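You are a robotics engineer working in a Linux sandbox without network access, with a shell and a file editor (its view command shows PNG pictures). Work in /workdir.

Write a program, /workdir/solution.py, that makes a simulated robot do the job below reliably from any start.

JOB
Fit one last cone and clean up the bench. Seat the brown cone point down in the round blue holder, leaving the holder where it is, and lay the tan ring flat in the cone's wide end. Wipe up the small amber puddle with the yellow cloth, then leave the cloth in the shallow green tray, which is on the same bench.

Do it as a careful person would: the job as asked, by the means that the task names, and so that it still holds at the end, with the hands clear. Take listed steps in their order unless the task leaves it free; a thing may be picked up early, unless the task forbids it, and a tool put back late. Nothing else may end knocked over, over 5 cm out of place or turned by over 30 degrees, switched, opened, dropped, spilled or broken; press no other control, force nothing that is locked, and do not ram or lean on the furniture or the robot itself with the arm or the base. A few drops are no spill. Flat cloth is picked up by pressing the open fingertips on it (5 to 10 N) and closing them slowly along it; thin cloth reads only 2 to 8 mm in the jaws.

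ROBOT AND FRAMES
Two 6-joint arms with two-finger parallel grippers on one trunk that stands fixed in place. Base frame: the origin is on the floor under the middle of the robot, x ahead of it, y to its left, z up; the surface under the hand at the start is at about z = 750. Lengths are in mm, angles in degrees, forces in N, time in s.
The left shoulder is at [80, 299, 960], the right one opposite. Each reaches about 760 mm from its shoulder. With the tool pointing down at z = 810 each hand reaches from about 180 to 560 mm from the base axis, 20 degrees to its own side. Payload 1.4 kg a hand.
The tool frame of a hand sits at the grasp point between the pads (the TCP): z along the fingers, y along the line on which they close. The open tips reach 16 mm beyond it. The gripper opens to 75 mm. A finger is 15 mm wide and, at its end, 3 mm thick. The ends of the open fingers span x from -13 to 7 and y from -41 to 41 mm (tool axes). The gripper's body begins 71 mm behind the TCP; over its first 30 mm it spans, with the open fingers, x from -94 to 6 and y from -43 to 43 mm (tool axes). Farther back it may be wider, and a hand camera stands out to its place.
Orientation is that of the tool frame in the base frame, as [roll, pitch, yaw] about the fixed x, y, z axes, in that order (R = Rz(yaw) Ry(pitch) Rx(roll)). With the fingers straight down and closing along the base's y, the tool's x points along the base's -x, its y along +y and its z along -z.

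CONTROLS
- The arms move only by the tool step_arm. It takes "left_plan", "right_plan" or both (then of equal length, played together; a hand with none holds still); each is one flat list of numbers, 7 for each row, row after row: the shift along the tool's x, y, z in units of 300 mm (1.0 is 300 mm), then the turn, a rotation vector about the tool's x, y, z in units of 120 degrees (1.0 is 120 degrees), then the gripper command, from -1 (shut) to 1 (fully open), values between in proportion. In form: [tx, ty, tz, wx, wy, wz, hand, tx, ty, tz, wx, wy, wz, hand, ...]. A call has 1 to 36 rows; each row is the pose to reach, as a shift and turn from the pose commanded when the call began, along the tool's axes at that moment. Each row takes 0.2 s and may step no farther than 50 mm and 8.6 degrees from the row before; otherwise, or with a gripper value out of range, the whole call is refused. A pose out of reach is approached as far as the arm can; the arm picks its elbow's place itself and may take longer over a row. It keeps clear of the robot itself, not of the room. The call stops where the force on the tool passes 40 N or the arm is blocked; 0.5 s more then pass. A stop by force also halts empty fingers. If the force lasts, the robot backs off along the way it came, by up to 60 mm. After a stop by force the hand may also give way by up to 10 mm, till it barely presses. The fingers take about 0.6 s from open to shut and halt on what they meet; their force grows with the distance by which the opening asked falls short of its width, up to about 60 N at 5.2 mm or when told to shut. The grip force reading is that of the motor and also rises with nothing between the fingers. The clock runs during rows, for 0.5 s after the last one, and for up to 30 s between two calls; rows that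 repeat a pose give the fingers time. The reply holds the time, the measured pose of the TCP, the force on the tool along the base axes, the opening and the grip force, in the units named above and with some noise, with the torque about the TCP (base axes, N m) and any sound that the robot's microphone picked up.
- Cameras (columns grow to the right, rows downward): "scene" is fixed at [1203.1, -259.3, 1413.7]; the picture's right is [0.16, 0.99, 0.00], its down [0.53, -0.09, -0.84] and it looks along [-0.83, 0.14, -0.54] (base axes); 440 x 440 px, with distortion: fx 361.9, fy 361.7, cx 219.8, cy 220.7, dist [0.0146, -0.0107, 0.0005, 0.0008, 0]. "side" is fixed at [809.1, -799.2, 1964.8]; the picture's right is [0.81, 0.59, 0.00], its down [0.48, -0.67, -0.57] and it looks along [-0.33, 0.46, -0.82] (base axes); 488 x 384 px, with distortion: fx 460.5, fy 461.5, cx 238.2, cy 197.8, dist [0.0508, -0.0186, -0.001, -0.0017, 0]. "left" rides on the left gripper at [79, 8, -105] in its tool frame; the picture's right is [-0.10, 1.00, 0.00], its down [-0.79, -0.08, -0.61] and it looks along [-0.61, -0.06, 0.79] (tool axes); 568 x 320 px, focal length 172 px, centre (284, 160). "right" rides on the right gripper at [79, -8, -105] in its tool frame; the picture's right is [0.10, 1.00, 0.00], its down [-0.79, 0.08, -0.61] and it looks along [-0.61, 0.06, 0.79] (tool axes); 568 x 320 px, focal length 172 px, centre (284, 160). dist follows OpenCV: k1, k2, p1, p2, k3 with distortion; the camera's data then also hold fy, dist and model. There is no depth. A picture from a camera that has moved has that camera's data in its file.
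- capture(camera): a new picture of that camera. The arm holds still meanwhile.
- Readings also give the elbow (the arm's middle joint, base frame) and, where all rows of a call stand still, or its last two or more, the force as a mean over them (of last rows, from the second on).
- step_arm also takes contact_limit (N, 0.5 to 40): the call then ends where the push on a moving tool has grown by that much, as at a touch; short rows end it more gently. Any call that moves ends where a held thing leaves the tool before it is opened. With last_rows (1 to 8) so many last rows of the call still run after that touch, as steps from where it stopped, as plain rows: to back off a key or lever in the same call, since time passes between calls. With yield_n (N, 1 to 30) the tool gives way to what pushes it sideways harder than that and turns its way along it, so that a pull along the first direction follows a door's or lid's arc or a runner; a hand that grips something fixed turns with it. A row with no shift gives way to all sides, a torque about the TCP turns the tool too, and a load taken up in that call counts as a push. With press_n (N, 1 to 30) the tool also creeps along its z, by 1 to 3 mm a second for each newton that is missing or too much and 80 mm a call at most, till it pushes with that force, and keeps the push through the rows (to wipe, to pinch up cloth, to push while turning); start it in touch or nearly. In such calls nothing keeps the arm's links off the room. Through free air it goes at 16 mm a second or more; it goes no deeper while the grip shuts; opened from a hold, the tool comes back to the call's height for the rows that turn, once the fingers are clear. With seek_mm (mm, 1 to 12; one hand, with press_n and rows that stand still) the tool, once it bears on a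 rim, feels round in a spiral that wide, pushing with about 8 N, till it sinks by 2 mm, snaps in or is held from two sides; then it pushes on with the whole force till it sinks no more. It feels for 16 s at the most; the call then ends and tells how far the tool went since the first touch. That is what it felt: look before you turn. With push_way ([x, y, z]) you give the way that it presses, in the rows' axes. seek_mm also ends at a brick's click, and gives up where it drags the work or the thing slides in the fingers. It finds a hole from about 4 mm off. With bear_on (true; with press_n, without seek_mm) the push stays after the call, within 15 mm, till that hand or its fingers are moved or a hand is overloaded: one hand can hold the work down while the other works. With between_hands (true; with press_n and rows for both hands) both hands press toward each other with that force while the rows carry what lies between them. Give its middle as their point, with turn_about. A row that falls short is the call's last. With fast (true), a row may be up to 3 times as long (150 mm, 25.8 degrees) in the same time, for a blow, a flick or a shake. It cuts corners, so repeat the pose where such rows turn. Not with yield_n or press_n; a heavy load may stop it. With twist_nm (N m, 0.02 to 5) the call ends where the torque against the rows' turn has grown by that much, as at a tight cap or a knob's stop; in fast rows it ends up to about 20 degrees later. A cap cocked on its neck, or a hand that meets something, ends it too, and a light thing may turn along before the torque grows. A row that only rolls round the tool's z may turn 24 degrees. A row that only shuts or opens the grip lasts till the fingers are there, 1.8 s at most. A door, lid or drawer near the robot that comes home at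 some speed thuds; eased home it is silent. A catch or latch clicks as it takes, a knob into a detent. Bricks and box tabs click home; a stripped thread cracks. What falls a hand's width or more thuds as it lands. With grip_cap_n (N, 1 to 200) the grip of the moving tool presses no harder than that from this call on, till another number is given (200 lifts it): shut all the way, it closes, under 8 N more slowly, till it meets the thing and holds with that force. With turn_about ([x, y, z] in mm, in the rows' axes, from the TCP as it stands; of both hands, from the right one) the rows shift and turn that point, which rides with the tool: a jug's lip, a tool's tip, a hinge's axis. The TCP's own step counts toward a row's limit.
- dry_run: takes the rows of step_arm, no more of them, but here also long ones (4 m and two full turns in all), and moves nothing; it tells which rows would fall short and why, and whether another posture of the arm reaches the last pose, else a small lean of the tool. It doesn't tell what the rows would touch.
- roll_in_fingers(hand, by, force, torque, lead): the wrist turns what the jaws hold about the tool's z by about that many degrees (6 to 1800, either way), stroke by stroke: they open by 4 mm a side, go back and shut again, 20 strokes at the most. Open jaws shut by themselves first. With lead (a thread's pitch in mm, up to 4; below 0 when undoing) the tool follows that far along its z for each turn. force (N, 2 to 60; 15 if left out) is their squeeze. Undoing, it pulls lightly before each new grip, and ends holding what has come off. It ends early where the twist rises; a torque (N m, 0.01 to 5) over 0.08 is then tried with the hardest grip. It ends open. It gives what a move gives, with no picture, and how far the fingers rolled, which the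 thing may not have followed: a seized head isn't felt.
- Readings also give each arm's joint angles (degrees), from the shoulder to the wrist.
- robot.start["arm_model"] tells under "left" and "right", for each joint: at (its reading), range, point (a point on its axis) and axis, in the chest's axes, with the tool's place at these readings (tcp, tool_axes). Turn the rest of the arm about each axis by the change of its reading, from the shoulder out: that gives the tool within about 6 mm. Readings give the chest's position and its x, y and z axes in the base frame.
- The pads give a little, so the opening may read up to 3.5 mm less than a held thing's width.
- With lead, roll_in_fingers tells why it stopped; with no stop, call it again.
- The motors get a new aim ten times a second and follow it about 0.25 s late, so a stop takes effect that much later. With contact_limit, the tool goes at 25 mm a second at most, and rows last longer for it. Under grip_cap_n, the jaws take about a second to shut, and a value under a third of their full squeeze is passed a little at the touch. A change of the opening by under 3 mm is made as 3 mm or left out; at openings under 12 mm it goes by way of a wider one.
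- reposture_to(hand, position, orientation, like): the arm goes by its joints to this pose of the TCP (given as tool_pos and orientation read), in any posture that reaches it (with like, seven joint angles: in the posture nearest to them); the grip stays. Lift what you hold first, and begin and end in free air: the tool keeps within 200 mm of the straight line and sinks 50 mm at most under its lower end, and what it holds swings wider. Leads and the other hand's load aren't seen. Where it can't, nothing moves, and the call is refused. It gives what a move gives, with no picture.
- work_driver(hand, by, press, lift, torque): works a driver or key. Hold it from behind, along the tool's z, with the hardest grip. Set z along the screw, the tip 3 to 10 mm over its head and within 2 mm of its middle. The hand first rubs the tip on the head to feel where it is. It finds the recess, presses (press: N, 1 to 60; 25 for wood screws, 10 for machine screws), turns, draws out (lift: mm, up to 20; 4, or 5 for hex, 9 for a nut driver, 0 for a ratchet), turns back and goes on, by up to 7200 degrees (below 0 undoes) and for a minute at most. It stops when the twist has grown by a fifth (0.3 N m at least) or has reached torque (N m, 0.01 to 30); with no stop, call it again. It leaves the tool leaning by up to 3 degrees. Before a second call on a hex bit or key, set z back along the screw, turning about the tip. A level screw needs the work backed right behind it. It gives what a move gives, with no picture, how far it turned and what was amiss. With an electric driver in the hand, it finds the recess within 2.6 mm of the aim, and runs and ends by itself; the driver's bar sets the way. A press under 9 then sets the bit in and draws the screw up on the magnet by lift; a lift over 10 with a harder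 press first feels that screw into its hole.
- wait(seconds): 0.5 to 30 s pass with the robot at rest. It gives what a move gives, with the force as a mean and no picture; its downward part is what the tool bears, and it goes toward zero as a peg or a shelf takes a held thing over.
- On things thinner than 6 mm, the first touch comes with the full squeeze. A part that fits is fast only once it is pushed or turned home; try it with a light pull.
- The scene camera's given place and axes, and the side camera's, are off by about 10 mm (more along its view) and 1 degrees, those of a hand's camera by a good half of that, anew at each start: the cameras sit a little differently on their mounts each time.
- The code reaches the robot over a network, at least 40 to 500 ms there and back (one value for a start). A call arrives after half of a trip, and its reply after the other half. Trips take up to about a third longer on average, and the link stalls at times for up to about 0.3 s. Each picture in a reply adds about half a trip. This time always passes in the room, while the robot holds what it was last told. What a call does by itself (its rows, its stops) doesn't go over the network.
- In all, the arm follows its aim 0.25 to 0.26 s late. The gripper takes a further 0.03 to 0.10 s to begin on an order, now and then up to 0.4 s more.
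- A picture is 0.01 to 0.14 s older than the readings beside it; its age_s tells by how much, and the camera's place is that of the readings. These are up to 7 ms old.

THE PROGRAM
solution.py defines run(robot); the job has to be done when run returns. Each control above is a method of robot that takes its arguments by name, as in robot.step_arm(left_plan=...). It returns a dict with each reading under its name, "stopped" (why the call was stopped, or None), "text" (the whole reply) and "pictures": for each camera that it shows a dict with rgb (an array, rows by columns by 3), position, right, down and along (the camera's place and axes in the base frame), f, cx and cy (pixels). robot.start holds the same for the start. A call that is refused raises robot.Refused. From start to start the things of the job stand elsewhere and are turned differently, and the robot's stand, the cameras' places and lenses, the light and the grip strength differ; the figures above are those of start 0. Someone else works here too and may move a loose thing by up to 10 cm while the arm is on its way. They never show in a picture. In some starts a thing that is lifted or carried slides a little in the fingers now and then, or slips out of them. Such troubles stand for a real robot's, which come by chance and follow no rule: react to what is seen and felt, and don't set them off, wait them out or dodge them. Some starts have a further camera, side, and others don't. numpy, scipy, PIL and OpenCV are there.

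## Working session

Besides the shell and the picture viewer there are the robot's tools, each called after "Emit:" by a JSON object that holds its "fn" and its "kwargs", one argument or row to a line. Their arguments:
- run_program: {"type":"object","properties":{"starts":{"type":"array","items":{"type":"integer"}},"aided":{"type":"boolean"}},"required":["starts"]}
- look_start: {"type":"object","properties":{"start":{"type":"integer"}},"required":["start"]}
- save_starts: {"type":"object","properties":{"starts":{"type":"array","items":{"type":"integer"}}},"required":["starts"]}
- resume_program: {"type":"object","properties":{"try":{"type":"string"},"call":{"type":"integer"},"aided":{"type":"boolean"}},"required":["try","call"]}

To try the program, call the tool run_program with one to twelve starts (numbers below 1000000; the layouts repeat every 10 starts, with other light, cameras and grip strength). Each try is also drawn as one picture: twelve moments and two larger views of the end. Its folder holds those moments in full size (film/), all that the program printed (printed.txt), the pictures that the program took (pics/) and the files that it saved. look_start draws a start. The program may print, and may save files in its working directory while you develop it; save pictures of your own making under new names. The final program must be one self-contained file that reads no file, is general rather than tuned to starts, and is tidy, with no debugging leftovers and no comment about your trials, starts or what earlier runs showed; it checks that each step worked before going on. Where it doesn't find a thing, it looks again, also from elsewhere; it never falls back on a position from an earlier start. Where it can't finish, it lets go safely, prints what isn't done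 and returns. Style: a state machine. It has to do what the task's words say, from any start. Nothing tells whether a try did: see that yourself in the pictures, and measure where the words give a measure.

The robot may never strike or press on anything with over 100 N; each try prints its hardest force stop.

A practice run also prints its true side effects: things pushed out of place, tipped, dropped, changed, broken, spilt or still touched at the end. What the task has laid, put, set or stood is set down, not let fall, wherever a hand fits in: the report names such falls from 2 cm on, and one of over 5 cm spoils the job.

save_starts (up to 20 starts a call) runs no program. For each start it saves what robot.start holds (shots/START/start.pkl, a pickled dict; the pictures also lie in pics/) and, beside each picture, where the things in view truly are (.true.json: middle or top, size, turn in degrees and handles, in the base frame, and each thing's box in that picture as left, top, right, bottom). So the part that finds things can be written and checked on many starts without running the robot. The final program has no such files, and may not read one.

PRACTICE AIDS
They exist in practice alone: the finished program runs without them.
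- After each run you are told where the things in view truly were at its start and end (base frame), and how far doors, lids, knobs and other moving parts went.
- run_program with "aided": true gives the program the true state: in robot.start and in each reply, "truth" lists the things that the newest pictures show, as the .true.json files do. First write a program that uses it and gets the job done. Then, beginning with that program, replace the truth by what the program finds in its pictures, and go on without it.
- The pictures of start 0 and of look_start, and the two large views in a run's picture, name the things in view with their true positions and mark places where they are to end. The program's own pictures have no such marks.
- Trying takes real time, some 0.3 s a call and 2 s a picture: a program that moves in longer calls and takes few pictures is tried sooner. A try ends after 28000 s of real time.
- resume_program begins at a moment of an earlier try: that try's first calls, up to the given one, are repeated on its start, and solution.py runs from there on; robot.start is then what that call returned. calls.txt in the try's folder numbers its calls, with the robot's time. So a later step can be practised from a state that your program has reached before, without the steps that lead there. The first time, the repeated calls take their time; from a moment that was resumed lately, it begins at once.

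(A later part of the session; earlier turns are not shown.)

```bash
cd /workdir; ls; wc -l src/*.py; cat src/e_job.py
```

```text
pics
runs
shots
solution.py
src
src_v0
src_v1
start0
tools
view
   198 src/a_geom.py
   284 src/b_view.py
    40 src/base0.py
   346 src/c_world.py
   177 src/d_arm.py
   692 src/e_job.py
    17 src/exp1.py
    34 src/exp2.py
    13 src/exp3.py
    61 src/f_fault.py
    47 src/x1.py
    67 src/x2.py
    49 src/x3.py
    21 src/x4.py
    15 src/x5.py
    16 src/x6.py
    36 src/z_dev.py
  2113 total
# ---------------------------------------------------------------- grasps

# Heights when all is fitted: the cone's tip over the bench, and the ring's rim over the cone's tip.
CONE_SEAT, RIM_SEAT = 4.5, 97.4
# For each way of holding: the opening before, the opening asked, the force, the openings that show a hold.
Grip = namedtuple("Grip", "wide asked force least most")
WALL_GRIP = Grip(32, 0, 20, 5, 20)
BODY_GRIP = Grip(66, 20, 10, 28, 63)
RIM_GRIP = Grip(OPEN, RING_WIDTH - 13, 15, RING_WIDTH - 8, RING_WIDTH + 4)
CLOTH_GRIP = Grip(60, 0, 200, 1, 25)
RING_PUSH, CLOTH_PUSH, CLOTH_HANG = 3.0, 7.5, 230.0


def wall_grasp(face, side, lean):
    """The tool astride a wall of the cone, in the cone's frame; side tells which finger is outside."""
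    out, slope = heading(face), np.radians(CONE_SLOPE)
    normal = out * np.cos(slope) - UP * np.sin(slope)
    down = -UP * np.cos(slope) - out * np.sin(slope)
    axes = np.c_[np.cross(side * normal, down), side * normal, down]
    at = out * CONE_FLAT + CONE_HEIGHT * UP + down * 6 - normal * 5
    return frame(axes, at) @ spin(y=-lean) @ shift(x=3)


def body_grasp(yaw, lean):
    """The tool across the cone as it lies on its side, in the cone's frame."""
    return inv(ON_ITS_SIDE) @ pointing_down((-10, 0, 22), yaw, lean)


def rim_grasp(rest, yaw, lean):
    """The fingertips just past the rim on two flats of the ring, in the ring's frame."""
    rim = carry(rest, RING_RIM * UP)
    return inv(rest) @ pointing_down(rim, yaw, lean) @ shift(x=0.5, z=min(6.0, rim[2]) - TIP)


def fingertips_on(point, yaw, lean, height=0.0, roll=0.0):
    return pointing_down((*point[:2], BENCH + 1.5 + height), yaw, lean) @ spin(x=roll) @ shift(x=-2, z=-TIP)


def askew(arm, tool):
    """By how much the hand is turned from facing away from its shoulder."""
    return abs(wrapped(bearing(tool[:, 1]) - 90 - arm.outward(tool[:, 3])))


def way_down(tool):
    top = backed(tool, CLEAR_HEIGHT)
    return [tool, top, *between(top, tool, 3)[:2]]


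def hover(arm, point, height, yaw=None):
    """The fingertips at a height over a point, leaning no more than the reach calls for."""
    yaw = arm.outward(point) if yaw is None else yaw
    tools = [fingertips_on(point, yaw, lean, height) for lean in (12, 18, 24, 30, 36, 42)]
    return next((tool for tool in tools if arm.room(tool) > 22), tools[-1])


def beyond_tray(points, tray):
    """How far points lie outside the tray's rim; below 0: inside."""
    return (np.abs((points - tray[:2, 3]) @ tray[:2, :2]) - TRAY_HALF).max(-1)


# ---------------------------------------------------------------- the job

STEPS = {"cone": "the cone is not seated in the holder", "ring": "the ring is not lying in the cone",
         "puddle": "the puddle is not wiped up", "cloth": "the cloth is not in the tray"}
# How often a step may be taken up, and how much trouble the whole job may meet.
MOST_TRIES, MOST_TROUBLES = 10, 45
PARKED = {"left": pointing_down((250, 370, 990), -10), "right": pointing_down((260, -330, 990), 10)}
LOOKOUTS = {hand: [pointing_down((x, y, 980), yaw, 10) for x, y, yaw in places] for hand, places in {
    "left": [(300, 250, 0), (380, 120, 0), (340, 430, 0)],
    "right": [(400, -120, 25), (300, 0, 40), (330, -330, 0)]}.items()}
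Load = namedtuple("Load", "name arm grip home")


class Workplace:
    """What the states share: looking, planning and holding."""

    def __init__(self, robot):
        self.cell = Cell(robot)
        self.world = self.cell.world
        self.left, self.right = self.cell.arms.values()
        self.load = None
        self.held = None
        self.ring_rest = UPRIGHT
        self.puddle = None
        self.tried = []

    def look(self, camera, *wanted):
        """A new picture, and the names of the things found in it."""
        view = self.cell.view(camera)
        return view, self.cell.survey(view, wanted)

    def sees(self, name, *cameras):
        """Look for a thing with one camera after another, till one shows it."""
        return any(name in self.look(camera, name)[1] for camera in cameras)

    def looks(self, arm, *wanted):
        """Look with the hand's camera and the fixed ones, first from here and then from other places."""
        for lookout in (None, *LOOKOUTS[arm.hand]):
            if lookout is not None:
                arm.travel(lookout)
            for camera in (arm.hand, *self.cell.fixed_cameras):
                yield self.look(camera, *wanted)

    def need(self, arm, name):
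        """Search for a thing unless its place is known."""
        if not self.world.knows(name) and not any(name in found for _, found in self.looks(arm, name)):
            raise Trouble(f"the {name} wasn't found")

    def inspect(self):
        """A close picture of the holder and what is in it."""
        for _ in range(3):
            self.need(self.left, "holder")
            place = self.world.place("holder")[:2, 3]
            self.left.travel(hover(self.left, place, 150), OPEN)
            view, found = self.look("left", "holder")
            if "holder" not in found:
                self.world.forget("holder")
            elif norm(self.world.place("holder")[:2, 3] - place) < 25:
                return view, found
        raise Trouble("the holder couldn't be seen from close by")

    def seat(self, name):
        """The pose in which the cone or the ring is to end."""
        if name == "cone":
            return self.world.place("holder") @ shift(z=CONE_SEAT)
        return self.world.place("cone") @ shift(z=RIM_SEAT - carry(self.ring_rest, RING_RIM * UP)[2]) @ self.ring_rest

    def rating(self, arm, tools, opening, ignoring=()):
        """How much room some tool poses leave the joints and the hand; below 0: too little."""
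        hand = hand_points(opening)
        points = np.concatenate([carry(tool, hand) for tool in tools])
        clear = min([points[np.tile(hand[:, 2] < -20, len(tools)), 2].min() - BENCH + 10,
                     *(clearance(points, name, self.world.place(name))
                       for name in self.world.rests if name not in ignoring)])
        return clear - 4 if clear < 4 else min(clear - 4, arm.room(*tools) - 5, 20.0)

    def choose(self, name, grasps, grip, usable):
        """The best usable grasp of a thing, or None.  Grasps come with their leans; untried ones are favoured."""
        arm, place, merits = self.left, self.world.place(name), []
        for grasp, lean in grasps:
            tool = place @ grasp
            rating = self.rating(arm, way_down(tool), grip.wide, [name])
            tries = sum(norm(gap(tool, other)) < 8 for other in self.tried)
            if rating > 0:
                merits.append((rating - 0.08 * askew(arm, tool) - 0.5 * abs(lean - 15) - 6 * tries, tool, grasp))
        merits.sort(key=lambda merit: -merit[0])
        log("choose", name, [(m, askew(arm, t), 180 - tilt_of(t)) for m, t, _ in merits[:3]])  #dev
        for _, tool, grasp in merits:
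            if usable(tool, grasp) and arm.keeps_clear(backed(tool, CLEAR_HEIGHT), tool):
                self.tried.append(tool)
                return grasp
        return None

    def free_spots(self, name):
        """Places before the left arm to move a thing to; first those whose way keeps farthest from the others."""
        start = self.world.place(name)[:2, 3]
        others = [self.world.place(other)[:2, 3] for other in self.world.rests if other != name]
        others += [] if self.puddle is None else [self.puddle]

        def merit(spot):
            gaps = [min(140, *norm(np.subtract(others, point), axis=1)) for point in np.linspace(start, spot, 6)]
            return np.mean(gaps) + gaps[-1] - 0.1 * norm(spot - start) - 0.1 * abs(spot[1] - 280)
        return sorted((np.array((x, y)) for x in (320, 350, 380) for y in range(80, 441, 30)), key=merit)[::-1]

    def handiest_seat(self, name, held):
        """The turn of a thing's seat in which the left hand best reaches it, or None."""
        seats = sorted(six_turns(self.seat(name)), key=lambda seat: askew(self.left, seat @ inv(held)))
        return next((seat for seat in seats[:4]
                     if self.left.room(seat @ inv(held), shift(z=60) @ seat @ inv(held)) > 8), None)

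    def close_in(self, name, grasp, opening, stops):
        """Bring the left hand toward a grasp of a thing, looking at each stop; returns the thing's pose."""
        arm, place = self.left, self.world.place(name)
        for back, most in zip(stops, (25, 8, 3)):
            aim = place @ grasp
            if back == stops[0]:
                arm.travel(aim @ shift(z=-back), OPEN)
            else:
                arm.settle(aim @ shift(z=-back), 2.5 if back else 1.2, STEADY if back else SLOW, opening)
            if not self.sees(name, "left") and back:
                self.world.forget(name)
                raise Trouble(f"the {name} is no longer where it was")
            place = nearest_turn(self.world.place(name), place)
            if norm(gap(aim, place @ grasp)[:3]) > most:
                raise Trouble(f"the {name} has moved")
        return place

    def fetch(self, name, grasp, grip, stops):
        place = self.close_in(name, grasp, grip.wide, stops)
        self.held = inv(grasp) @ inv(place) @ self.world.place(name)
        self.world.forget(name)
        self.take_hold(name, self.left, grip, 6)

    def take_hold(self, name, arm, grip, rows):
        arm.grip(grip.asked, rows, grip.force)
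        self.load = Load(name, arm, grip, arm.pose)
        if not self.holding():
            self.let_go(2)
            raise Trouble(f"the {name} wasn't gripped")

    def holding(self):
        return bool(self.load) and self.load.grip.least < self.load.arm.opening < self.load.grip.most

    def bring(self, goal, pace=STEADY, rest=1):
        """Move the hand that has a load, and see that the load is still in it."""
        self.load.arm.move(goal, pace, rest)
        if not self.holding():
            raise Trouble(f"the {self.load.name} slipped out")

    def let_go(self, rows):
        load, self.load = self.load, None
        load.arm.open(load.grip.wide, rows)

    def measure_load(self, view):
        """See how the cone or the ring now sits in the fingers."""
        view.pose = inv(self.left.pose) @ view.pose
        if self.load.name == "ring":
            fit = view.fit_held_ring(self.held)
            slide = gap(self.held @ shift(z=RING_RIM), fit.pose @ shift(z=RING_RIM))
            log("held ring", fit.match, fit.seen, slide); true("ring")  #dev
            if fit.match > 0.6 and (norm(slide[:3]) > 4 or norm(slide[3:]) > 6):
                self.held = fit.pose
            return
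        for pivot in (0, 12, -12, 24, -24, 36, -36):
            fit = view.fit("cone", spin(y=pivot) @ self.held, (8, 8, 8, 6, 6, 6))
            log("held cone", pivot, fit.match, fit.seen, gap(self.held, fit.pose)); true("brown cone")  #dev
            if fit.match > 0.75:
                self.held = fit.pose
                return

    def line_up(self, base, height):
        """Hold the load over its seat in the base, looking at both till they agree; returns the seat."""
        name, arm = self.load.name, self.left
        seat = self.handiest_seat(name, self.held)
        if seat is None:
            raise Trouble(f"the {base} is out of reach")
        for _ in range(6):
            view, found = self.look("left", base)
            if tilt_of(inv(seat) @ arm.pose @ self.held) < 45:
                self.measure_load(view)
            seen = base in found or self.sees(base, *self.cell.fixed_cameras)
            seat = nearest_turn(self.seat(name), seat)
            goal = shift(z=height) @ seat @ inv(self.held)
            if seen and norm(gap(arm.pose, goal)) < 7:
                return seat
            self.bring(goal, rest=2)
        self.world.forget(base)
        raise Trouble(f"the {name} couldn't be lined up with the {base}")


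class Job(Workplace):
    """The states.  Each one does its part, checks it and returns the next state, or raises Trouble."""

    def __init__(self, robot):
        super().__init__(robot)
        self.step, self.done, self.tries = "cone", set(), dict.fromkeys(STEPS, 0)
        self.cloth_middle = None

    # ---- from step to step

    def begin(self):
        views = [self.cell.view(camera, fresh=False) for camera in self.cell.robot.start["pictures"]]
        for view in views:
            if view.camera in HANDS:
                self.world.measure_mount(view)
                view.pose = self.world.camera(view)
            self.cell.survey(view, THINGS)
        for view in views:
            view.pose = self.world.camera(view)
        self.puddle = puddle_in(views)
        log("puddle", self.puddle); true("cone", "ring", "cloth", "tray")  #dev
        self.right.travel(PARKED["right"])
        return self.next_step

    def next_step(self):
        """Go on with the first step that is neither done nor given up."""
        if not self.world.knows("cone"):
            self.done -= {"cone", "ring"}
        steps = [step for step in STEPS if step not in self.done and self.tries[step] < MOST_TRIES]
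        if "cone" not in self.done:
            steps = [step for step in steps if step != "ring"]
        if self.load and self.load.name not in [step.replace("puddle", "cloth") for step in steps[:1]]:
            return self.put_back
        if not steps:
            return self.withdraw
        self.step = steps[0]
        self.tries[self.step] += 1
        if self.load:
            return {"cone": self.seat_cone, "ring": self.lay_ring,
                    "puddle": self.wipe, "cloth": self.stow_cloth}[self.step]
        if self.step == "cone":
            return self.take_cone if self.world.knows("cone") else self.find_cone
        if self.step == "ring":
            return self.take_ring if self.world.knows("ring") else self.find_ring
        return self.find_puddle if self.step == "puddle" and self.puddle is None else self.take_cloth

    def recover(self):
        """After any trouble: lift the hands clear and see what they still hold."""
        for arm in (self.left, self.right):
            if self.load and self.load.arm is arm and self.load.name == "cloth" and self.holding():
                continue
            arm.rise(STEADY)
        if not self.holding():
            self.load = None
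        return self.next_step

    def put_back(self):
        """Set down what can't be brought to its place."""
        arm, place = self.load.arm, self.load.home
        arm.travel(place)
        arm.move(shift(z=10 if self.load.name == "cloth" else 1) @ place, STEADY)
< truncated lines 342-422 >
..._GRIP:
            return self.put_back
        self.need(arm, "holder")
        seat = self.line_up("holder", HOLDER_HEIGHT + 10 - CONE_SEAT)
        log("socket doubt", self.world.doubt("holder"))  #dev
        if self.world.doubt("holder")[2] > 3:
            return self.see_socket
        arm.settle(shift(z=15) @ seat @ inv(self.held), 1.5)
        self.bring(shift(z=-6.5) @ seat @ inv(self.held), SLOW)
        self.let_go(3)
        arm.move(arm.pose @ shift(z=-60), STEADY)
        return self.check_cone

    def see_socket(self):
        """Hold the cone aside to see how the holder's socket is turned."""
        over = self.left.pose
        for angle in (-70, 70, -110, 110):
            aside = shift(*80 * heading(self.left.outward(over[:, 3]) + angle)) @ shift(z=20) @ over
            if self.left.room(aside) > 5:
                self.bring(aside)
                if self.sees("holder", "left") and self.world.doubt("holder")[2] < 3:
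                    return self.next_step
        raise Trouble("the holder's socket couldn't be seen")

    def check_cone(self):
        view, _ = self.inspect()
        fit = self.cone_in_holder(view)
        if fit is None:
            raise Trouble("the cone isn't in the holder")
        off = to_six(inv(self.seat("cone")) @ fit.pose)
        log("seated", fit.match, fit.seen, off); true("cone")  #dev
        seated = norm(off[:2]) < 4 and off[2] < 3 and tilt_of(fit.pose) < 3
        rest = shift(z=CONE_SEAT) if seated else inv(standing(*footing(fit.pose))) @ fit.pose
        self.world.forget("cone")
        if not self.world.update(view, {"cone": Sighting(fit, rest)}, ["cone"]):
            raise Trouble("the cone couldn't be measured in the holder")
        if not seated:
            raise Trouble("the cone sits askew")
        self.done.add("cone")
        return self.next_step

    # ---- the ring

    def find_ring(self):
        for view, found in self.looks(self.left, "ring"):
            if view.shows("laid ring", self.seat("ring")) > 0.3:
                self.world.forget("ring")
                return self.check_ring
            if "ring" in found:
                return self.take_ring
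        raise Trouble("the ring wasn't found")

    def take_ring(self):
        self.park(self.right)
        self.ring_rest = self.world.rests["ring"]
        grasps = [(rim_grasp(self.ring_rest, yaw, lean), lean)
                  for yaw in range(0, 360, 60) for lean in (15, 25, 5, 35)]
        grasp = self.choose("ring", grasps, RIM_GRIP,
                            lambda _, grasp: self.handiest_seat("ring", inv(grasp)) is not None)
        if grasp is None:
            return self.draw_ring
        self.fetch("ring", grasp, RIM_GRIP, (120, 35, 0))
        self.bring(backed(self.left.pose, CLEAR_HEIGHT))
        return self.lay_ring

    def draw_ring(self):
        """Set the shut fingertips on the ring and draw it to where there is room to take it."""
        arm, place = self.left, self.world.place("ring")
        start = place[:2, 3]
        directions = [heading(bearing(spot - start))[:2] for spot in self.free_spots("ring")[:12:4]]
        ways = ([fingertips_on(start + direction * distance, arm.outward(start) + turned, lean, 10, roll)
                 for distance in range(8, 80, 5)]
                for direction in directions for turned in (0, -40, 40, -80)
                for lean in (10, 25, 35, 45) for roll in (0, 25, -25))
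        way = next((way for way in ways if self.rating(arm, way_down(way[0]) + way[4::5], 0, ["ring"]) > 0
                    and arm.keeps_clear(backed(way[0], CLEAR_HEIGHT), way[0], way[-1])), None)
        if way is None:
            self.world.forget("ring")
            raise Trouble("there is no room to take the ring")
        found = self.close_in("ring", inv(place) @ way[0], OPEN, (120,))
        way = [shift(*gap(place, found)[:3]) @ tool for tool in way]
        self.world.forget("ring")
        arm.grip(0, 3, WALL_GRIP.force)
        arm.settle(way[0] @ shift(z=-20), 2.5)
        arm.move(way[0], SLOW, rest=2, push=RING_PUSH)
        arm.follow(way, [RING_PUSH] * len(way))
        arm.move(way[-1] @ shift(z=-30), STEADY, rest=0)
        arm.travel(hover(arm, way[-1][:2, 3], 150), OPEN)
        return self.next_step

    def lay_ring(self):
        arm = self.left
        seat = self.line_up("cone", 40)
        fingertips = carry(seat @ inv(self.held), TIP * UP)[2]
        drop = max(2.0, BENCH + CONE_SEAT + CONE_HEIGHT + 1.7 - fingertips)
        log("drop", drop)  #dev
        arm.settle(shift(z=drop + 5) @ seat @ inv(self.held), 1.2, SLOW)
        self.bring(shift(z=drop) @ seat @ inv(self.held), SLOW)
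        self.let_go(5)
        arm.move(shift(z=45) @ arm.pose, STEADY)
        return self.check_ring

    def check_ring(self):
        view, found = self.inspect()
        if "cone" not in found:
            self.world.forget("cone")
            raise Trouble("the cone is no longer as it was")
        seat, spread = self.seat("ring"), (6, 6, 6, 8, 8, 10)
        if view.shows("laid ring", seat) < 0.25:
            raise Trouble("the ring isn't in the cone")
        fit = view.best_corner("laid ring", view.fit("laid ring", seat, spread, (8, 5, 3, 2, 2)).pose, spread)
        off = to_six(inv(nearest_turn(seat, fit.pose)) @ fit.pose)
        log("laid", fit.match, fit.seen, len(fit.edges.points), off); true("cone", "ring")  #dev
        if fit.match < 0.85 or fit.seen < 0.8 or norm(off[:3]) > 8 or norm(off[3:5]) > 7:
            return self.lift_ring
        self.done.add("ring")
        return self.next_step

    def lift_ring(self):
        """Take a ring that is perched on the cone's rim across its middle, to set it on the bench again."""
        arm, axis, height = self.left, self.world.place("cone")[:2, 3], CONE_SEAT + CONE_HEIGHT + 0.5
        view = self.look("left")[0]
        ring = view.overhead(view.masks["ring"], BENCH + height + 3) & (norm(GRID - axis, axis=2) < 60)
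        middle = GRID[ring].mean(0)
        tool = hover(arm, middle, height, arm.outward(axis) + wrapped(bearing(middle - axis) - arm.outward(axis), 180))
        arm.settle(shift(z=45) @ tool, 2)
        arm.settle(tool, 1.5, SLOW)
        self.take_hold("ring", arm, RIM_GRIP._replace(least=35, most=OPEN - 4), 6)
        self.bring(shift(z=50) @ tool)
        self.load = self.load._replace(home=shift(*self.free_spots("cone")[0] - middle, 32 - height) @ tool)
        return self.put_back

    # ---- the puddle and the cloth

    def find_puddle(self):
        self.park(self.left)
        views = [self.look("left")[0]]
        for view, _ in self.looks(self.right):
            views = [other for other in views if other.camera != view.camera or view.camera in HANDS] + [view]
            self.puddle = puddle_in(views)
            if self.puddle is not None:
                return self.take_cloth
        raise Trouble("the puddle wasn't found")

    def map_cloth(self):
        """The cloth's patch on the bench's grid."""
        self.park(self.left)
        for lookout in LOOKOUTS["right"]:
            self.right.travel(lookout, OPEN)
            cloth = cloth_on_grid([self.look(camera, "tray")[0] for camera in ("right", *self.cell.fixed_cameras)])
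            log("cloth", cloth.sum() * 4, GRID[cloth].mean(0) if cloth.any() else None); true("cloth")  #dev
            if cloth.sum() * CELL ** 2 > 4000:
                return cloth
        raise Trouble("the cloth wasn't found")

    def plan_pinch(self, cloth):
        """An arm and a tool pose for pinching the cloth: in its middle, or else where it is nearest."""
        depth = ndimage.distance_transform_edt(cloth) * CELL
        inner, middle = GRID[depth >= min(40, 0.6 * depth.max())], GRID[cloth].mean(0)
        if self.world.knows("tray"):
            beyond = beyond_tray(inner, self.world.place("tray"))
            inner = inner[(beyond > 40) | (beyond < -60) & (self.step == "cloth")]
        choices = [(self.right, middle, lean) for lean in (10, 16, 22)]
        choices += [(arm, arm.chain.shoulder[:2], lean)
                    for lean in (10, 16, 22, 28, 34, 39) for arm in (self.right, self.left)]
        for arm, aim, lean in choices if len(inner) else []:
            point = inner[norm(inner - aim, axis=1).argmin()]
            for turned in (0, 20, -20, 40, -40):
                tool = fingertips_on(point, arm.outward(point) + turned, lean)
                if (self.rating(arm, way_down(tool), CLOTH_GRIP.wide, ["tray"] * self.over_tray(tool)) > 10
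                        and (arm is self.left or arm.keeps_clear(backed(tool, CLEAR_HEIGHT), tool))):
                    log("pinch", arm.hand, point, lean, turned, "middle", middle)  #dev
                    return arm, tool
        raise Trouble("the cloth is out of reach")

    def over_tray(self, tool):
        return self.world.knows("tray") and bool(beyond_tray(tool[:2, 3], self.world.place("tray")) < 0)

    def take_cloth(self):
        cloth = self.map_cloth()
        arm, tool = self.plan_pinch(cloth)
        self.cloth_middle = GRID[cloth].mean(0)
        if arm is self.left:
            self.park(self.right)
        arm.travel(tool, CLOTH_GRIP.wide)
        for stop in (None, tool @ shift(z=-40)):
            if stop is not None:
                arm.move(stop, STEADY)
            view = self.look(arm.hand)[0]
            now = cloth & ~view.overhead(view.bare, BENCH + 3) | cloth_on_grid([view])
            log("cloth now", GRID[now].mean(0) - self.cloth_middle)  #dev
            if not now.any() or norm(GRID[now].mean(0) - self.cloth_middle) > 30:
                raise Trouble("the cloth has moved")
        arm.settle(shift(z=8) @ tool, 3)
        arm.move(tool, SLOW, rest=2, push=CLOTH_PUSH)
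        self.take_hold("cloth", arm, CLOTH_GRIP, 8)
        self.bring(shift(z=20) @ tool, SLOW)
        if self.over_tray(tool) or arm is self.right and norm(tool[:2, 3] - self.cloth_middle) < 45:
            return self.next_step
        return self.drag_cloth

    def drag_cloth(self):
        """Draw the cloth by its edge to where the right hand can take it by its middle."""
        arm = self.load.arm
        place = (400, 30) if self.puddle is None else self.puddle
        trail = norm(arm.pose[:2, 3] - self.cloth_middle)
        goal = hover(arm, place + 0.6 * trail * heading(bearing(place - self.cloth_middle))[:2], 20)
        self.bring(goal, (12, 3))
        self.bring(shift(z=-12) @ goal, SLOW)
        self.let_go(2)
        arm.move(shift(z=40) @ goal, STEADY)
        return self.next_step

    def wipe(self):
        arm = self.right
        if self.load.arm is not arm:
            return self.drag_cloth
        across = heading(bearing(self.world.place("holder")[:2, 3] - self.puddle) if self.world.knows("holder") else 90)
        along = np.cross(across, UP)
        angles = np.linspace(0, 6 * np.pi, 30)
        sizes = np.minimum(1, np.minimum(angles, angles[::-1]) / 2)
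        points = [self.puddle + size * (55 * along * np.sin(angle) + 30 * across * np.cos(angle))[:2]
                  for angle, size in zip(angles, sizes)]
        ways = ([fingertips_on(point, arm.outward(self.puddle) + turned, lean) for point in points]
                for turned in (0, -25, 25, -50) for lean in (10, 16, 22, 28))
        way = next((way for way in ways if self.rating(arm, way[10:20], 0) > 8), None)
        if way is None:
            raise Trouble("there is no room to wipe")
        self.bring(shift(z=15) @ way[0], (12, 3))
        arm.follow([shift(z=7) @ way[0], way[0], *way, *[shift(z=z) @ way[-1] for z in (0, 10, 20)]],
                   [0, CLOTH_PUSH / 2, *[CLOTH_PUSH] * len(way), CLOTH_PUSH / 2, 0, 0])
        return self.check_wipe

    def check_wipe(self):
        arm = self.right
        self.bring(hover(arm, self.puddle, 130), rest=0)
        self.bring(hover(arm, self.puddle + (0, -150), CLOTH_HANG))
        views = [self.look(camera)[0] for camera in ("left", *self.cell.fixed_cameras)]
        areas = [area for area in (amber_left(view, self.puddle) for view in views) if area is not None]
        log("amber left", [amber_left(view, self.puddle) for view in views]); true("cloth")  #dev
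        if not areas:
            self.left.travel(LOOKOUTS["left"][0])
            areas = [amber_left(self.look("left")[0], self.puddle)]
            self.park(self.left)
        if None in areas or np.median(areas) > 40:
            raise Trouble("the bench doesn't show clean")
        self.done.add("puddle")
        return self.next_step

    def stow_cloth(self):
        arm = self.right
        if self.load.arm is not arm:
            return self.drag_cloth
        if arm.pose[2, 3] < BENCH + CLOTH_HANG - 20:
            self.bring(hover(arm, arm.pose[:2, 3], CLOTH_HANG))
        self.need(arm, "tray")
        tray = self.world.place("tray")
        middle, yaw = tray[:2, 3], arm.outward(tray[:, 3])
        way = 55 * tray[:2, 1] * np.sign(tray[:2, 1] @ heading(yaw)[:2])
        for height in (CLOTH_HANG, 150):
            self.bring(hover(arm, middle + way, height, yaw))
            seen = self.sees("tray", *self.cell.fixed_cameras, "right")
            if seen and norm(self.world.place("tray")[:2, 3] - middle) > 20:
                raise Trouble("the tray has moved")
        self.bring(hover(arm, middle - way, 20, yaw), (10, 3))
        self.let_go(2)
        arm.move(shift(z=60) @ arm.pose, STEADY)
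        return self.check_cloth

    def check_cloth(self):
        arm = self.right
        middle = self.world.place("tray")[:2, 3]
        yaw = arm.outward(middle)
        arm.travel(hover(arm, middle - 80 * heading(yaw)[:2], 220, yaw), OPEN)
        cloth = cloth_on_grid([self.look("right")[0]], BENCH + 15)
        log("in tray", cloth.sum() * 4, beyond_tray(GRID[cloth], self.world.place("tray")).max() if cloth.any() else None); true("cloth", "tray")  #dev
        if cloth.sum() * CELL ** 2 < 4000 or beyond_tray(GRID[cloth], self.world.place("tray")).max() > -5:
            raise Trouble("the cloth doesn't lie inside the tray")
        self.done.add("cloth")
        return self.confirm if "ring" in self.done else self.next_step

    def confirm(self):
        """See that the cleaning has left the cone and the ring as they were."""
        self.step = "ring"
        self.done.remove("ring")
        return self.check_ring


def run(robot):
    job = Job(robot)
    state, troubles = job.begin, 0
    while state and troubles < MOST_TROUBLES:
        log("STATE", state.__name__)  #dev
        try:
            state = state()
        except Trouble as trouble:
            print(f"{state.__name__}: {trouble}")
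            log("TROUBLE", trouble); true("cone", "ring", "cloth")  #dev
            state, troubles = job.recover, troubles + 1
    undone = [text for step, text in STEPS.items() if step not in job.done]
    print("Not done: " + "; ".join(undone) if undone else "The job is done.")
```

```bash
cd /workdir; sed -n 338,425p src/e_job.py; cat src/f_fault.py
```

```text
            if self.cone_in_holder(view):
                self.world.forget("cone")
                return self.check_cone
            if "cone" in found:
                return self.take_cone
        raise Trouble("the cone wasn't found")

    def take_cone(self):
        self.park(self.right)
        self.need(self.left, "holder")
        place = self.world.place("cone")
        lying = tilt_of(place) > 45
        lift = shift(z=140 if lying else BENCH + HOLDER_HEIGHT + 12 - place[2, 3])

        def usable(tool, grasp):
            seat = self.handiest_seat("cone", inv(grasp))
            return (seat is not None and tool[2, 3] > BENCH + 40
                    and self.left.room(lift @ tool, *between(lift @ tool, shift(z=60) @ seat @ grasp, 5)) > 4)
        grasps = [(wall_grasp(face, side, lean), lean)
                  for face in range(30, 360, 60) for side in (-1, 1) for lean in (15, 5, 25, -10)]
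        grasp = self.choose("cone", grasps, WALL_GRIP, usable)
        if grasp is None and lying:
            return self.turn_cone
        if grasp is None:
            self.world.forget("cone")
            raise Trouble("there is no room to take the cone")
        self.fetch("cone", grasp, WALL_GRIP, (90, 40, 0))
        self.bring(lift @ self.left.pose)
        return self.seat_cone

    def turn_cone(self):
        """Lay the cone, which is on its side, where the hand can get into its mouth."""
        arm = self.left
        grasps = [(body_grasp(yaw, lean), lean) for yaw in (0, 180) for lean in (5, 15, 25, -10)]
        places = [standing(*spot, arm.outward(spot) + side * mouth) @ ON_ITS_SIDE
                  for mouth in (140, 115, 90) for spot in self.free_spots("cone")[:3] for side in (1, -1)]

        def goal_for(grasp):
            tools = (place @ grasp for place in places)
            return next((tool for tool in tools if self.rating(arm, way_down(tool), BODY_GRIP.wide, ["cone"]) > 0), None)
        grasp = self.choose("cone", grasps, BODY_GRIP, lambda _, grasp: goal_for(grasp) is not None)
        if grasp is None:
            self.world.forget("cone")
            raise Trouble("there is no room to turn the cone")
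        goal = goal_for(grasp)
        self.fetch("cone", grasp, BODY_GRIP, (90, 45, 0))
        for tool in (shift(z=70) @ arm.pose, shift(z=70) @ goal, shift(z=4) @ goal):
            self.bring(tool)
        self.let_go(4)
        arm.rise(STEADY)
        return self.next_step

    def seat_cone(self):
        arm = self.left
        if self.load.grip is not WALL_GRIP:
            return self.put_back
        self.need(arm, "holder")
        seat = self.line_up("holder", HOLDER_HEIGHT + 10 - CONE_SEAT)
        log("socket doubt", self.world.doubt("holder"))  #dev
        if self.world.doubt("holder")[2] > 3:
            return self.see_socket
        arm.settle(shift(z=15) @ seat @ inv(self.held), 1.5)
        self.bring(shift(z=-6.5) @ seat @ inv(self.held), SLOW)
        self.let_go(3)
        arm.move(arm.pose @ shift(z=-60), STEADY)
        return self.check_cone

    def see_socket(self):
        """Hold the cone aside to see how the holder's socket is turned."""
        over = self.left.pose
        for angle in (-70, 70, -110, 110):
            aside = shift(*80 * heading(self.left.outward(over[:, 3]) + angle)) @ shift(z=20) @ over
            if self.left.room(aside) > 5:
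                self.bring(aside)
                if self.sees("holder", "left") and self.world.doubt("holder")[2] < 3:
                    return self.next_step
        raise Trouble("the holder's socket couldn't be seen")

    def check_cone(self):
        view, _ = self.inspect()
        fit = self.cone_in_holder(view)
        if fit is None:
            raise Trouble("the cone isn't in the holder")
        off = to_six(inv(self.seat("cone")) @ fit.pose)
        log("seated", fit.match, fit.seen, off); true("cone")  #dev
        seated = norm(off[:2]) < 4 and off[2] < 3 and tilt_of(fit.pose) < 3
        rest = shift(z=CONE_SEAT) if seated else inv(standing(*footing(fit.pose))) @ fit.pose
        self.world.forget("cone")
import os, inspect as _insp
_START = int(os.getcwd().split('start')[-1].split('_')[0]); _CODE = _START // 1000
_rng = np.random.default_rng(_START); _fired = set()
def _once(key):
    if key in _fired: return False
    _fired.add(key); log("FAULT", _CODE, key); return True
def _drop(job):
    arm, grip = job.load.arm, job.load.grip
    arm.play([np.zeros(6)] * 5, [min(75, arm.opening + 22)] * 5)
    arm.play([np.zeros(6)] * 5, [grip.asked] * 5)
def _callers(): return [f.function for f in _insp.stack()[2:5]]
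_bring = Workplace.bring
def bring(self, goal, pace=STEADY, rest=1):
    who, name, arm = _callers(), self.load.name, self.load.arm
    part = {(1, 'take_cone'): 1.0, (4, 'take_ring'): 1.0, (6, 'drag_cloth'): 0.5, (7, 'wipe'): 0.9}.get((_CODE, who[0]))
    if who[0] == 'line_up': part = {(2, 'cone'): 0.55, (3, 'cone'): 1.0, (5, 'ring'): 1.0, (15, 'ring'): 0.6}.get((_CODE, name))
    if who[0] == 'stow_cloth' and _CODE == 8: part = _rng.uniform(0.2, 0.7)
    if _CODE == 16 and who[0] == 'take_ring' and _once('flip'):
        arm.move(goal); arm.move(pointing_down((430, 430, 900), 10, 60)); arm.move(pointing_down((520, 430, 880), 10, 100)); _drop(self); arm.move(pointing_down((430, 430, 930), 10, 60))
    if _CODE == 17 and who[0] == 'take_cone' and _once('topple'):
        arm.move(nudged(goal, np.r_[0, 0, -20, 20 * heading(arm.outward(goal[:, 3]) + 90 + _rng.uniform(-60, 60))])); _drop(self)
    if part and _once('drop'):
        arm.move(nudged(arm.pose, gap(arm.pose, goal) * part), pace, rest); _drop(self)
    return _bring(self, goal, pace, rest)
Workplace.bring = bring
def _displace(job, name):
    if _CODE == 9 and job.world.knows(name) and _once(name):
        d = _rng.uniform(30, 100) * heading(_rng.uniform(0, 360)); d[2] = _rng.uniform(-20, 20)
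        job.world.x[job.world.slot[name]] += d; log("displaced", name, d)
def _wrap(state, name):
    old = getattr(Job, state)
    def new(self):
        _displace(self, name); return old(self)
    new.__name__ = state; setattr(Job, state, new)
for _s, _n in (('take_cone', 'cone'), ('seat_cone', 'holder'), ('take_ring', 'ring'), ('stow_cloth', 'tray')): _wrap(_s, _n)
_line_up = Workplace.line_up
def line_up(self, base, height):
    seat = _line_up(self, base, height); name = self.load.name; sign = _rng.choice([-1, 1])
    about = lambda six, z: nudged(seat @ shift(z=z), np.array(six, float)) @ shift(z=-z)
    if name == 'ring' and _CODE == 10 and _once('yaw'): return about([0, 0, 0, 0, 0, sign * _rng.uniform(15, 30)], 14)
    if name == 'ring' and _CODE == 11 and _once('tilt'):
        six = np.r_[_rng.uniform(5, 12) * heading(_rng.uniform(0, 360)) + 3 * UP, _rng.uniform(8, 20) * heading(_rng.uniform(0, 360))]
        log("error", six); return about(six, 14)
    if name == 'ring' and _CODE == 14 and _once('drop'):
        six = np.r_[_rng.uniform(12, 26) * heading(_rng.uniform(0, 360)) + _rng.uniform(15, 45) * UP, _rng.uniform(0, 25) * heading(_rng.uniform(0, 360)) + _rng.uniform(-30, 30) * UP]
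        log("error", six); self.left.settle(about(six, 14) @ inv(self.held), 2); _drop(self); self.bring(self.left.pose)
    if name == 'cone' and _CODE == 12 and _once('yaw'): return about([0, 0, 0, 0, 0, sign * _rng.uniform(15, 30)], 0)
    if name == 'cone' and _CODE == 13 and _once('tilt'):
        six = np.r_[_rng.uniform(2, 5) * heading(_rng.uniform(0, 360)), _rng.uniform(5, 12) * heading(_rng.uniform(0, 360))]
        log("error", six); return about(six, 90)
    return seat
Workplace.line_up = line_up
if _CODE in (1, 2, 3, 4, 5, 10, 11, 12, 13, 14, 15, 16, 17):
    _init = Job.__init__
    def __init__(self, robot): _init(self, robot); self.done |= {"puddle", "cloth"} | ({"ring"} if _CODE in (12, 13) else set())
    Job.__init__ = __init__
    if _CODE in (1, 2, 3, 12, 13, 17): Job.take_ring = Job.find_ring = Job.withdraw
if _CODE in (6, 7, 8):
    _init = Job.__init__
    def __init__(self, robot): _init(self, robot); self.tries["cone"] = MOST_TRIES; self.step = "puddle"
    Job.__init__ = __init__
```

```bash
cd /workdir; cat src/d_arm.py; cat tools/build.py; cat tools/summ.py; cat src/z_dev.py
```

```text
# ---------------------------------------------------------------- moving and looking

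OPEN, MOST_ROWS = 75.0, 36
CLEAR_HEIGHT = BENCH + 150
# Degrees by which friction leaves each joint behind its order, at the least.
FRICTION = np.array([0.12, 0.45, 0.3, 0.15, 0.2, 0.2])
# Paces, in mm and degrees for each row.
FAST, STEADY, SLOW = (30.0, 7.0), (15.0, 4.0), (5.0, 2.0)


class Cell:
    """The robot, its latest readings and what is known of the bench."""

    def __init__(self, robot):
        self.robot, self.reading = robot, dict(robot.start)
        self.world = World(robot.start)
        self.arms = {hand: Arm(self, hand) for hand in HANDS}
        self.fixed_cameras = [camera for camera in robot.start["pictures"] if camera not in HANDS]

    def call(self, control, **arguments):
        try:
            reply = getattr(self.robot, control)(**arguments)
        except self.robot.Refused as refusal:
            raise Trouble(f"a call was refused: {refusal}") from None
        self.reading.update(reply)
        return reply

    def view(self, camera, fresh=True):
        picture = (self.call("capture", camera=camera) if fresh else self.robot.start)["pictures"][camera]
        view = View(camera, picture)
        if camera in HANDS:
            view.joints, view.opening = self.arms[camera].joints, self.arms[camera].opening
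        view.pose = self.world.camera(view)
        return view

    def survey(self, view, wanted):
        """Measure the known and the wanted things in a picture; returns the names of those found."""
        world = self.world
        names = [name for name in THINGS
                 if (name in wanted or world.knows(name)) and (view.camera, name) != ("left", "tray")]
        sightings = {name: sight(view, name, world.rests[name], world.place(name)) if world.knows(name)
                     else sight_anew(view, name) for name in names}
        found = world.update(view, {name: sighting for name, sighting in sightings.items() if sighting}, wanted)
        log("survey", view.camera, *[f"{n}{'' if s.rest[2, 2] > 0.9 else '*'}:{s.fit.match:.2f}/{s.fit.seen:.2f}" + (_fmt(world.x[world.slot[n]]) if n in found else "NO") for n, s in sightings.items() if s])  #dev
        return found


class Arm:
    """One arm, moved to true poses of its tool."""

    def __init__(self, cell, hand):
        self.cell, self.hand = cell, hand
        self.chain = cell.world.chains[hand]
        self.lag = np.zeros(6)
        self.asked_opening = OPEN

    @property
    def joints(self):
        return np.array(self.cell.reading[self.hand + "_joint angles"])[self.chain.used]

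    @property
    def opening(self):
        return self.cell.reading[self.hand + "_gripper_width"]

    @property
    def pose(self):
        return self.cell.world.correction(self.hand, self.joints) @ pose_read(self.cell.reading, self.hand)

    def outward(self, point):
        """The bearing of a point from the shoulder."""
        return bearing(np.subtract(point[:2], self.chain.shoulder[:2]))

    def room(self, *poses):
        """The degrees that the joints have left at the tightest of some poses; below 0: out of reach."""
        room = np.inf
        for pose in poses:
            room = min(room, self.cell.world.as_read(self.hand, pose)[1])
            if room < 0:
                break
        return room

    def plan(self, steps, openings):
        """The argument for a call with these rows, each a shift and turn in the tool's axes."""
        rows = [np.r_[step[:3] / 300, step[3:] / 120, 2 * opening / OPEN - 1]
                for step, opening in zip(steps, openings)]
        return {self.hand + "_plan": np.ravel(rows).tolist()}

    def keeps_clear(self, *goals):
        """Whether the arm could pass through some poses with a little room to the robot's own body."""
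        start = inv(self.order())
        steps = [to_six(start @ self.cell.world.as_read(self.hand, shift(x=-10) @ goal)[0]) for goal in goals]
        text = self.cell.call("dry_run", **self.plan(steps, [self.asked_opening] * len(steps)))["text"]
        return "fall short" not in text

    def play(self, steps, openings=None, **options):
        openings = [self.asked_opening] * len(steps) if openings is None else openings
        self.asked_opening = openings[-1]
        stopped = self.cell.call("step_arm", **self.plan(steps, openings), **options)["stopped"]
        if stopped:
            self.lag = np.zeros(6)
            raise Trouble(f"the {self.hand} arm was stopped: {stopped}")

    def joints_for(self, goal):
        """The joints' readings at a true pose."""
        target, room = self.cell.world.as_read(self.hand, goal)
        if room < 0:
            raise Trouble(f"the {self.hand} hand can't reach {goal[:3, 3].round()}")
        return self.chain.solve(target)[0]

    def order(self):
        """The pose that the arm is being told to hold."""
        return self.chain.pose(self.chain.solve(pose_read(self.cell.reading, self.hand), self.joints)[0] + self.lag)

    def move(self, goal, pace=FAST, rest=1, opening=None, push=0.0):
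        """Go straight to a pose, allowing for the joints' friction and for a push downward there."""
        then = self.joints_for(goal)
        target = self.chain.pose(then)
        way = gap(pose_read(self.cell.reading, self.hand), target)
        before = self.chain.solve(nudged(target, -way * min(1.0, 15 / max(norm(way), 1e-6))), then)[0]
        trend = np.tanh((then - before) / 0.3)
        lag = self.chain.lead(then, push) + FRICTION * trend
        lag += np.clip(self.lag, -FRICTION, FRICTION) * (1 - np.abs(trend))
        whole = to_six(inv(self.order()) @ self.chain.pose(then + lag))
        self.lag = lag
        stretch = abs(np.diff(1 / np.sin(np.radians([self.joints[2], then[2]]) / 2))[0])
        count = int(np.ceil(max(norm(whole[:3]) / pace[0], norm(whole[3:]) / pace[1], 9 * stretch, 1)))
        count = min(count, MOST_ROWS - rest)
        if opening is not None:
            self.asked_opening = opening
        self.play([whole * min(k + 1, count) / count for k in range(count + rest)])
        log("move", self.hand, goal[:3, 3], "off", gap(goal, self.pose), "F", np.array(self.cell.reading[self.hand + "_ft_force"]), "w", self.opening, "el", self.joints[2])  #dev

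    def follow(self, goals, pushes):
        """Pass through poses, one for each row, pushing down with the given forces."""
        start = inv(self.order())
        joints = [self.joints_for(goal) for goal in goals]
        leads = [self.chain.lead(then, push) for then, push in zip(joints, pushes)]
        self.lag = leads[-1]
        self.play([to_six(start @ self.chain.pose(then + lead)) for then, lead in zip(joints, leads)])

    def rise(self, pace=FAST):
        """Come up to a height that clears all that stands on the bench, drawing in if the reach is short."""
        if self.pose[2, 3] < CLEAR_HEIGHT - 10:
            top, inward = backed(self.pose, CLEAR_HEIGHT), -heading(self.outward(self.pose[:, 3]))
            tops = [shift(*inward * distance) @ top for distance in (0, 15, 30, 50, 80)]
            self.move(next((top for top in tops if self.room(top) > 0), top), pace, rest=0)

    def travel(self, goal, opening=None):
        """Go above a pose, over all that stands on the bench."""
        self.rise()
        self.move(backed(goal, CLEAR_HEIGHT), opening=opening)

    def settle(self, goal, within, pace=STEADY, opening=None):
        """Go to a pose and correct until the readings agree with it."""
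        for _ in range(6):
            self.move(goal, pace, rest=2, opening=opening)
            off = gap(self.pose, goal)
            if norm(off[:3]) < within and norm(off[3:]) < within:
                return
        if norm(off[:3]) > 8:
            raise Trouble(f"the {self.hand} hand didn't get to {goal[:3, 3].round()}")

    def open(self, opening, rows):
        """Let go gently."""
        openings = [*np.linspace(self.opening, opening, rows + 1)[1:], opening]
        self.play([np.zeros(6)] * len(openings), openings)

    def grip(self, opening, rows, force):
        """Shut the fingers over so many rows, and wait till they have come to rest."""
        openings = [*np.linspace(self.asked_opening, opening, rows + 1)[1:], opening]
        self.play([np.zeros(6)] * len(openings), openings, grip_cap_n=force)
        for _ in range(4):
            before = self.opening
            self.play([np.zeros(6)])
            log("grip", self.hand, opening, before, "->", self.opening, self.cell.reading[self.hand + "_gripper_force"], "F", np.array(self.cell.reading[self.hand + "_ft_force"]))  #dev
            if abs(self.opening - before) < 0.5:
                return
import sys,re
# build.py final | dev [extra parts]
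parts=['a_geom','b_view','c_world','d_arm']+sys.argv[2:]
s=''.join(open(f'/workdir/src/{n}.py').read().rstrip('\n')+'\n\n\n' for n in parts)
if sys.argv[1]=='final': s=''.join(l for l in s.splitlines(True) if not l.rstrip().endswith('#dev')).rstrip('\n')+'\n'
else: s+=open('/workdir/src/z_dev.py').read()
compile(s,'solution.py','exec'); open('/workdir/solution.py','w').write(s); print(len(s.splitlines()),'lines')
import sys,glob,re
def key(d): return int(d.split('start')[1].split('_')[0])
pat=re.compile(sys.argv[2]) if len(sys.argv)>2 else None
for d in sorted(glob.glob(f'/workdir/runs/{sys.argv[1]}_start*'),key=key):
    L=open(d+'/log.txt').read().splitlines()
    st=[l.split()[-1] for l in L if 'STATE' in l and 'next_step' not in l]
    print(key(d),' '.join(''.join(w[:2] if i==0 else w[:2].upper() for i,w in enumerate(s.split('_'))) for s in st))
    seen={}
    for l in L:
        if re.search('MOVED|TROUBLE|TEXT|FAULT|Error|Traceback',l) or (pat and pat.search(l)):
            k=re.sub(r'[-\d.]+','',l); seen[k]=seen.get(k,0)+1
            if seen[k]<=(2 if 'TEXT' in l or 'TROUBLE' in l else 6): print('    ',l[:170])
import pickle, traceback
np.set_printoptions(precision=1, suppress=True, linewidth=250)
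_log = open('log.txt', 'w'); _calls = []; _truth = {}; _now = [0., 0]
def _fmt(x):
    if isinstance(x, np.ndarray): return '[' + ' '.join(f'{v:.1f}' for v in x.ravel()) + ']'
    if isinstance(x, (float, np.floating)): return f'{x:.2f}'.rstrip('0').rstrip('.')
    if isinstance(x, (tuple, list)): return '(' + ' '.join(_fmt(v) for v in x) + ')'
    if isinstance(x, dict): return ' '.join(f'{k}:{_fmt(v)}' for k, v in x.items())
    return str(x)
def log(*a):
    print(f'[{_now[1]} {_now[0]:.0f}]', *[_fmt(x) for x in a], file=_log, flush=True)
def _pack(r):
    r = dict(r)
    for t in r.get('truth') or []:
        if not (t['name'] == 'cone holder' and t['centre'][1] > 500): _truth[t['name']] = t
    if r.get('pictures'):
        r['pictures'] = {c: {**p, 'rgb': cv2.imencode('.png', np.asarray(p['rgb']))[1]} for c, p in r['pictures'].items()}
    _now[0] = r.get('t', _now[0])
    return r
def true(*names):
    log('   TRUE', *[(t['name'], t.get('centre'), t.get('yaw'), t.get('tilt'), t.get('foot_top_z'), t.get('top_z', '')) for t in _truth.values() if any(n in t['name'] for n in names) and 'centre' in t])
class Recorder:
    def __init__(s, robot):
        s._r = robot; s.start = robot.start; s.Refused = robot.Refused; _calls.append(('start', {}, _pack(robot.start)))
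    def __getattr__(s, name):
        def f(**kw):
            r = getattr(s._r, name)(**kw); _calls.append((name, kw, _pack(r))); _now[1] += 1
            for line in r.get('text', '').split('\n'):
                if line.split(':')[0].split('_')[0] not in ('t', 'left', 'right', 'chest position', 'chest axes') and name != 'capture' and 'every row' not in line and line and 'joints allow' not in line: log('   TEXT', line[:200])
            return r
        return f
_run = run
def run(robot):
    try: _run(Recorder(robot))
    except Exception: log(traceback.format_exc()); print(traceback.format_exc()[-600:])
    finally: pickle.dump(_calls, open('calls.pkl', 'wb'))
```

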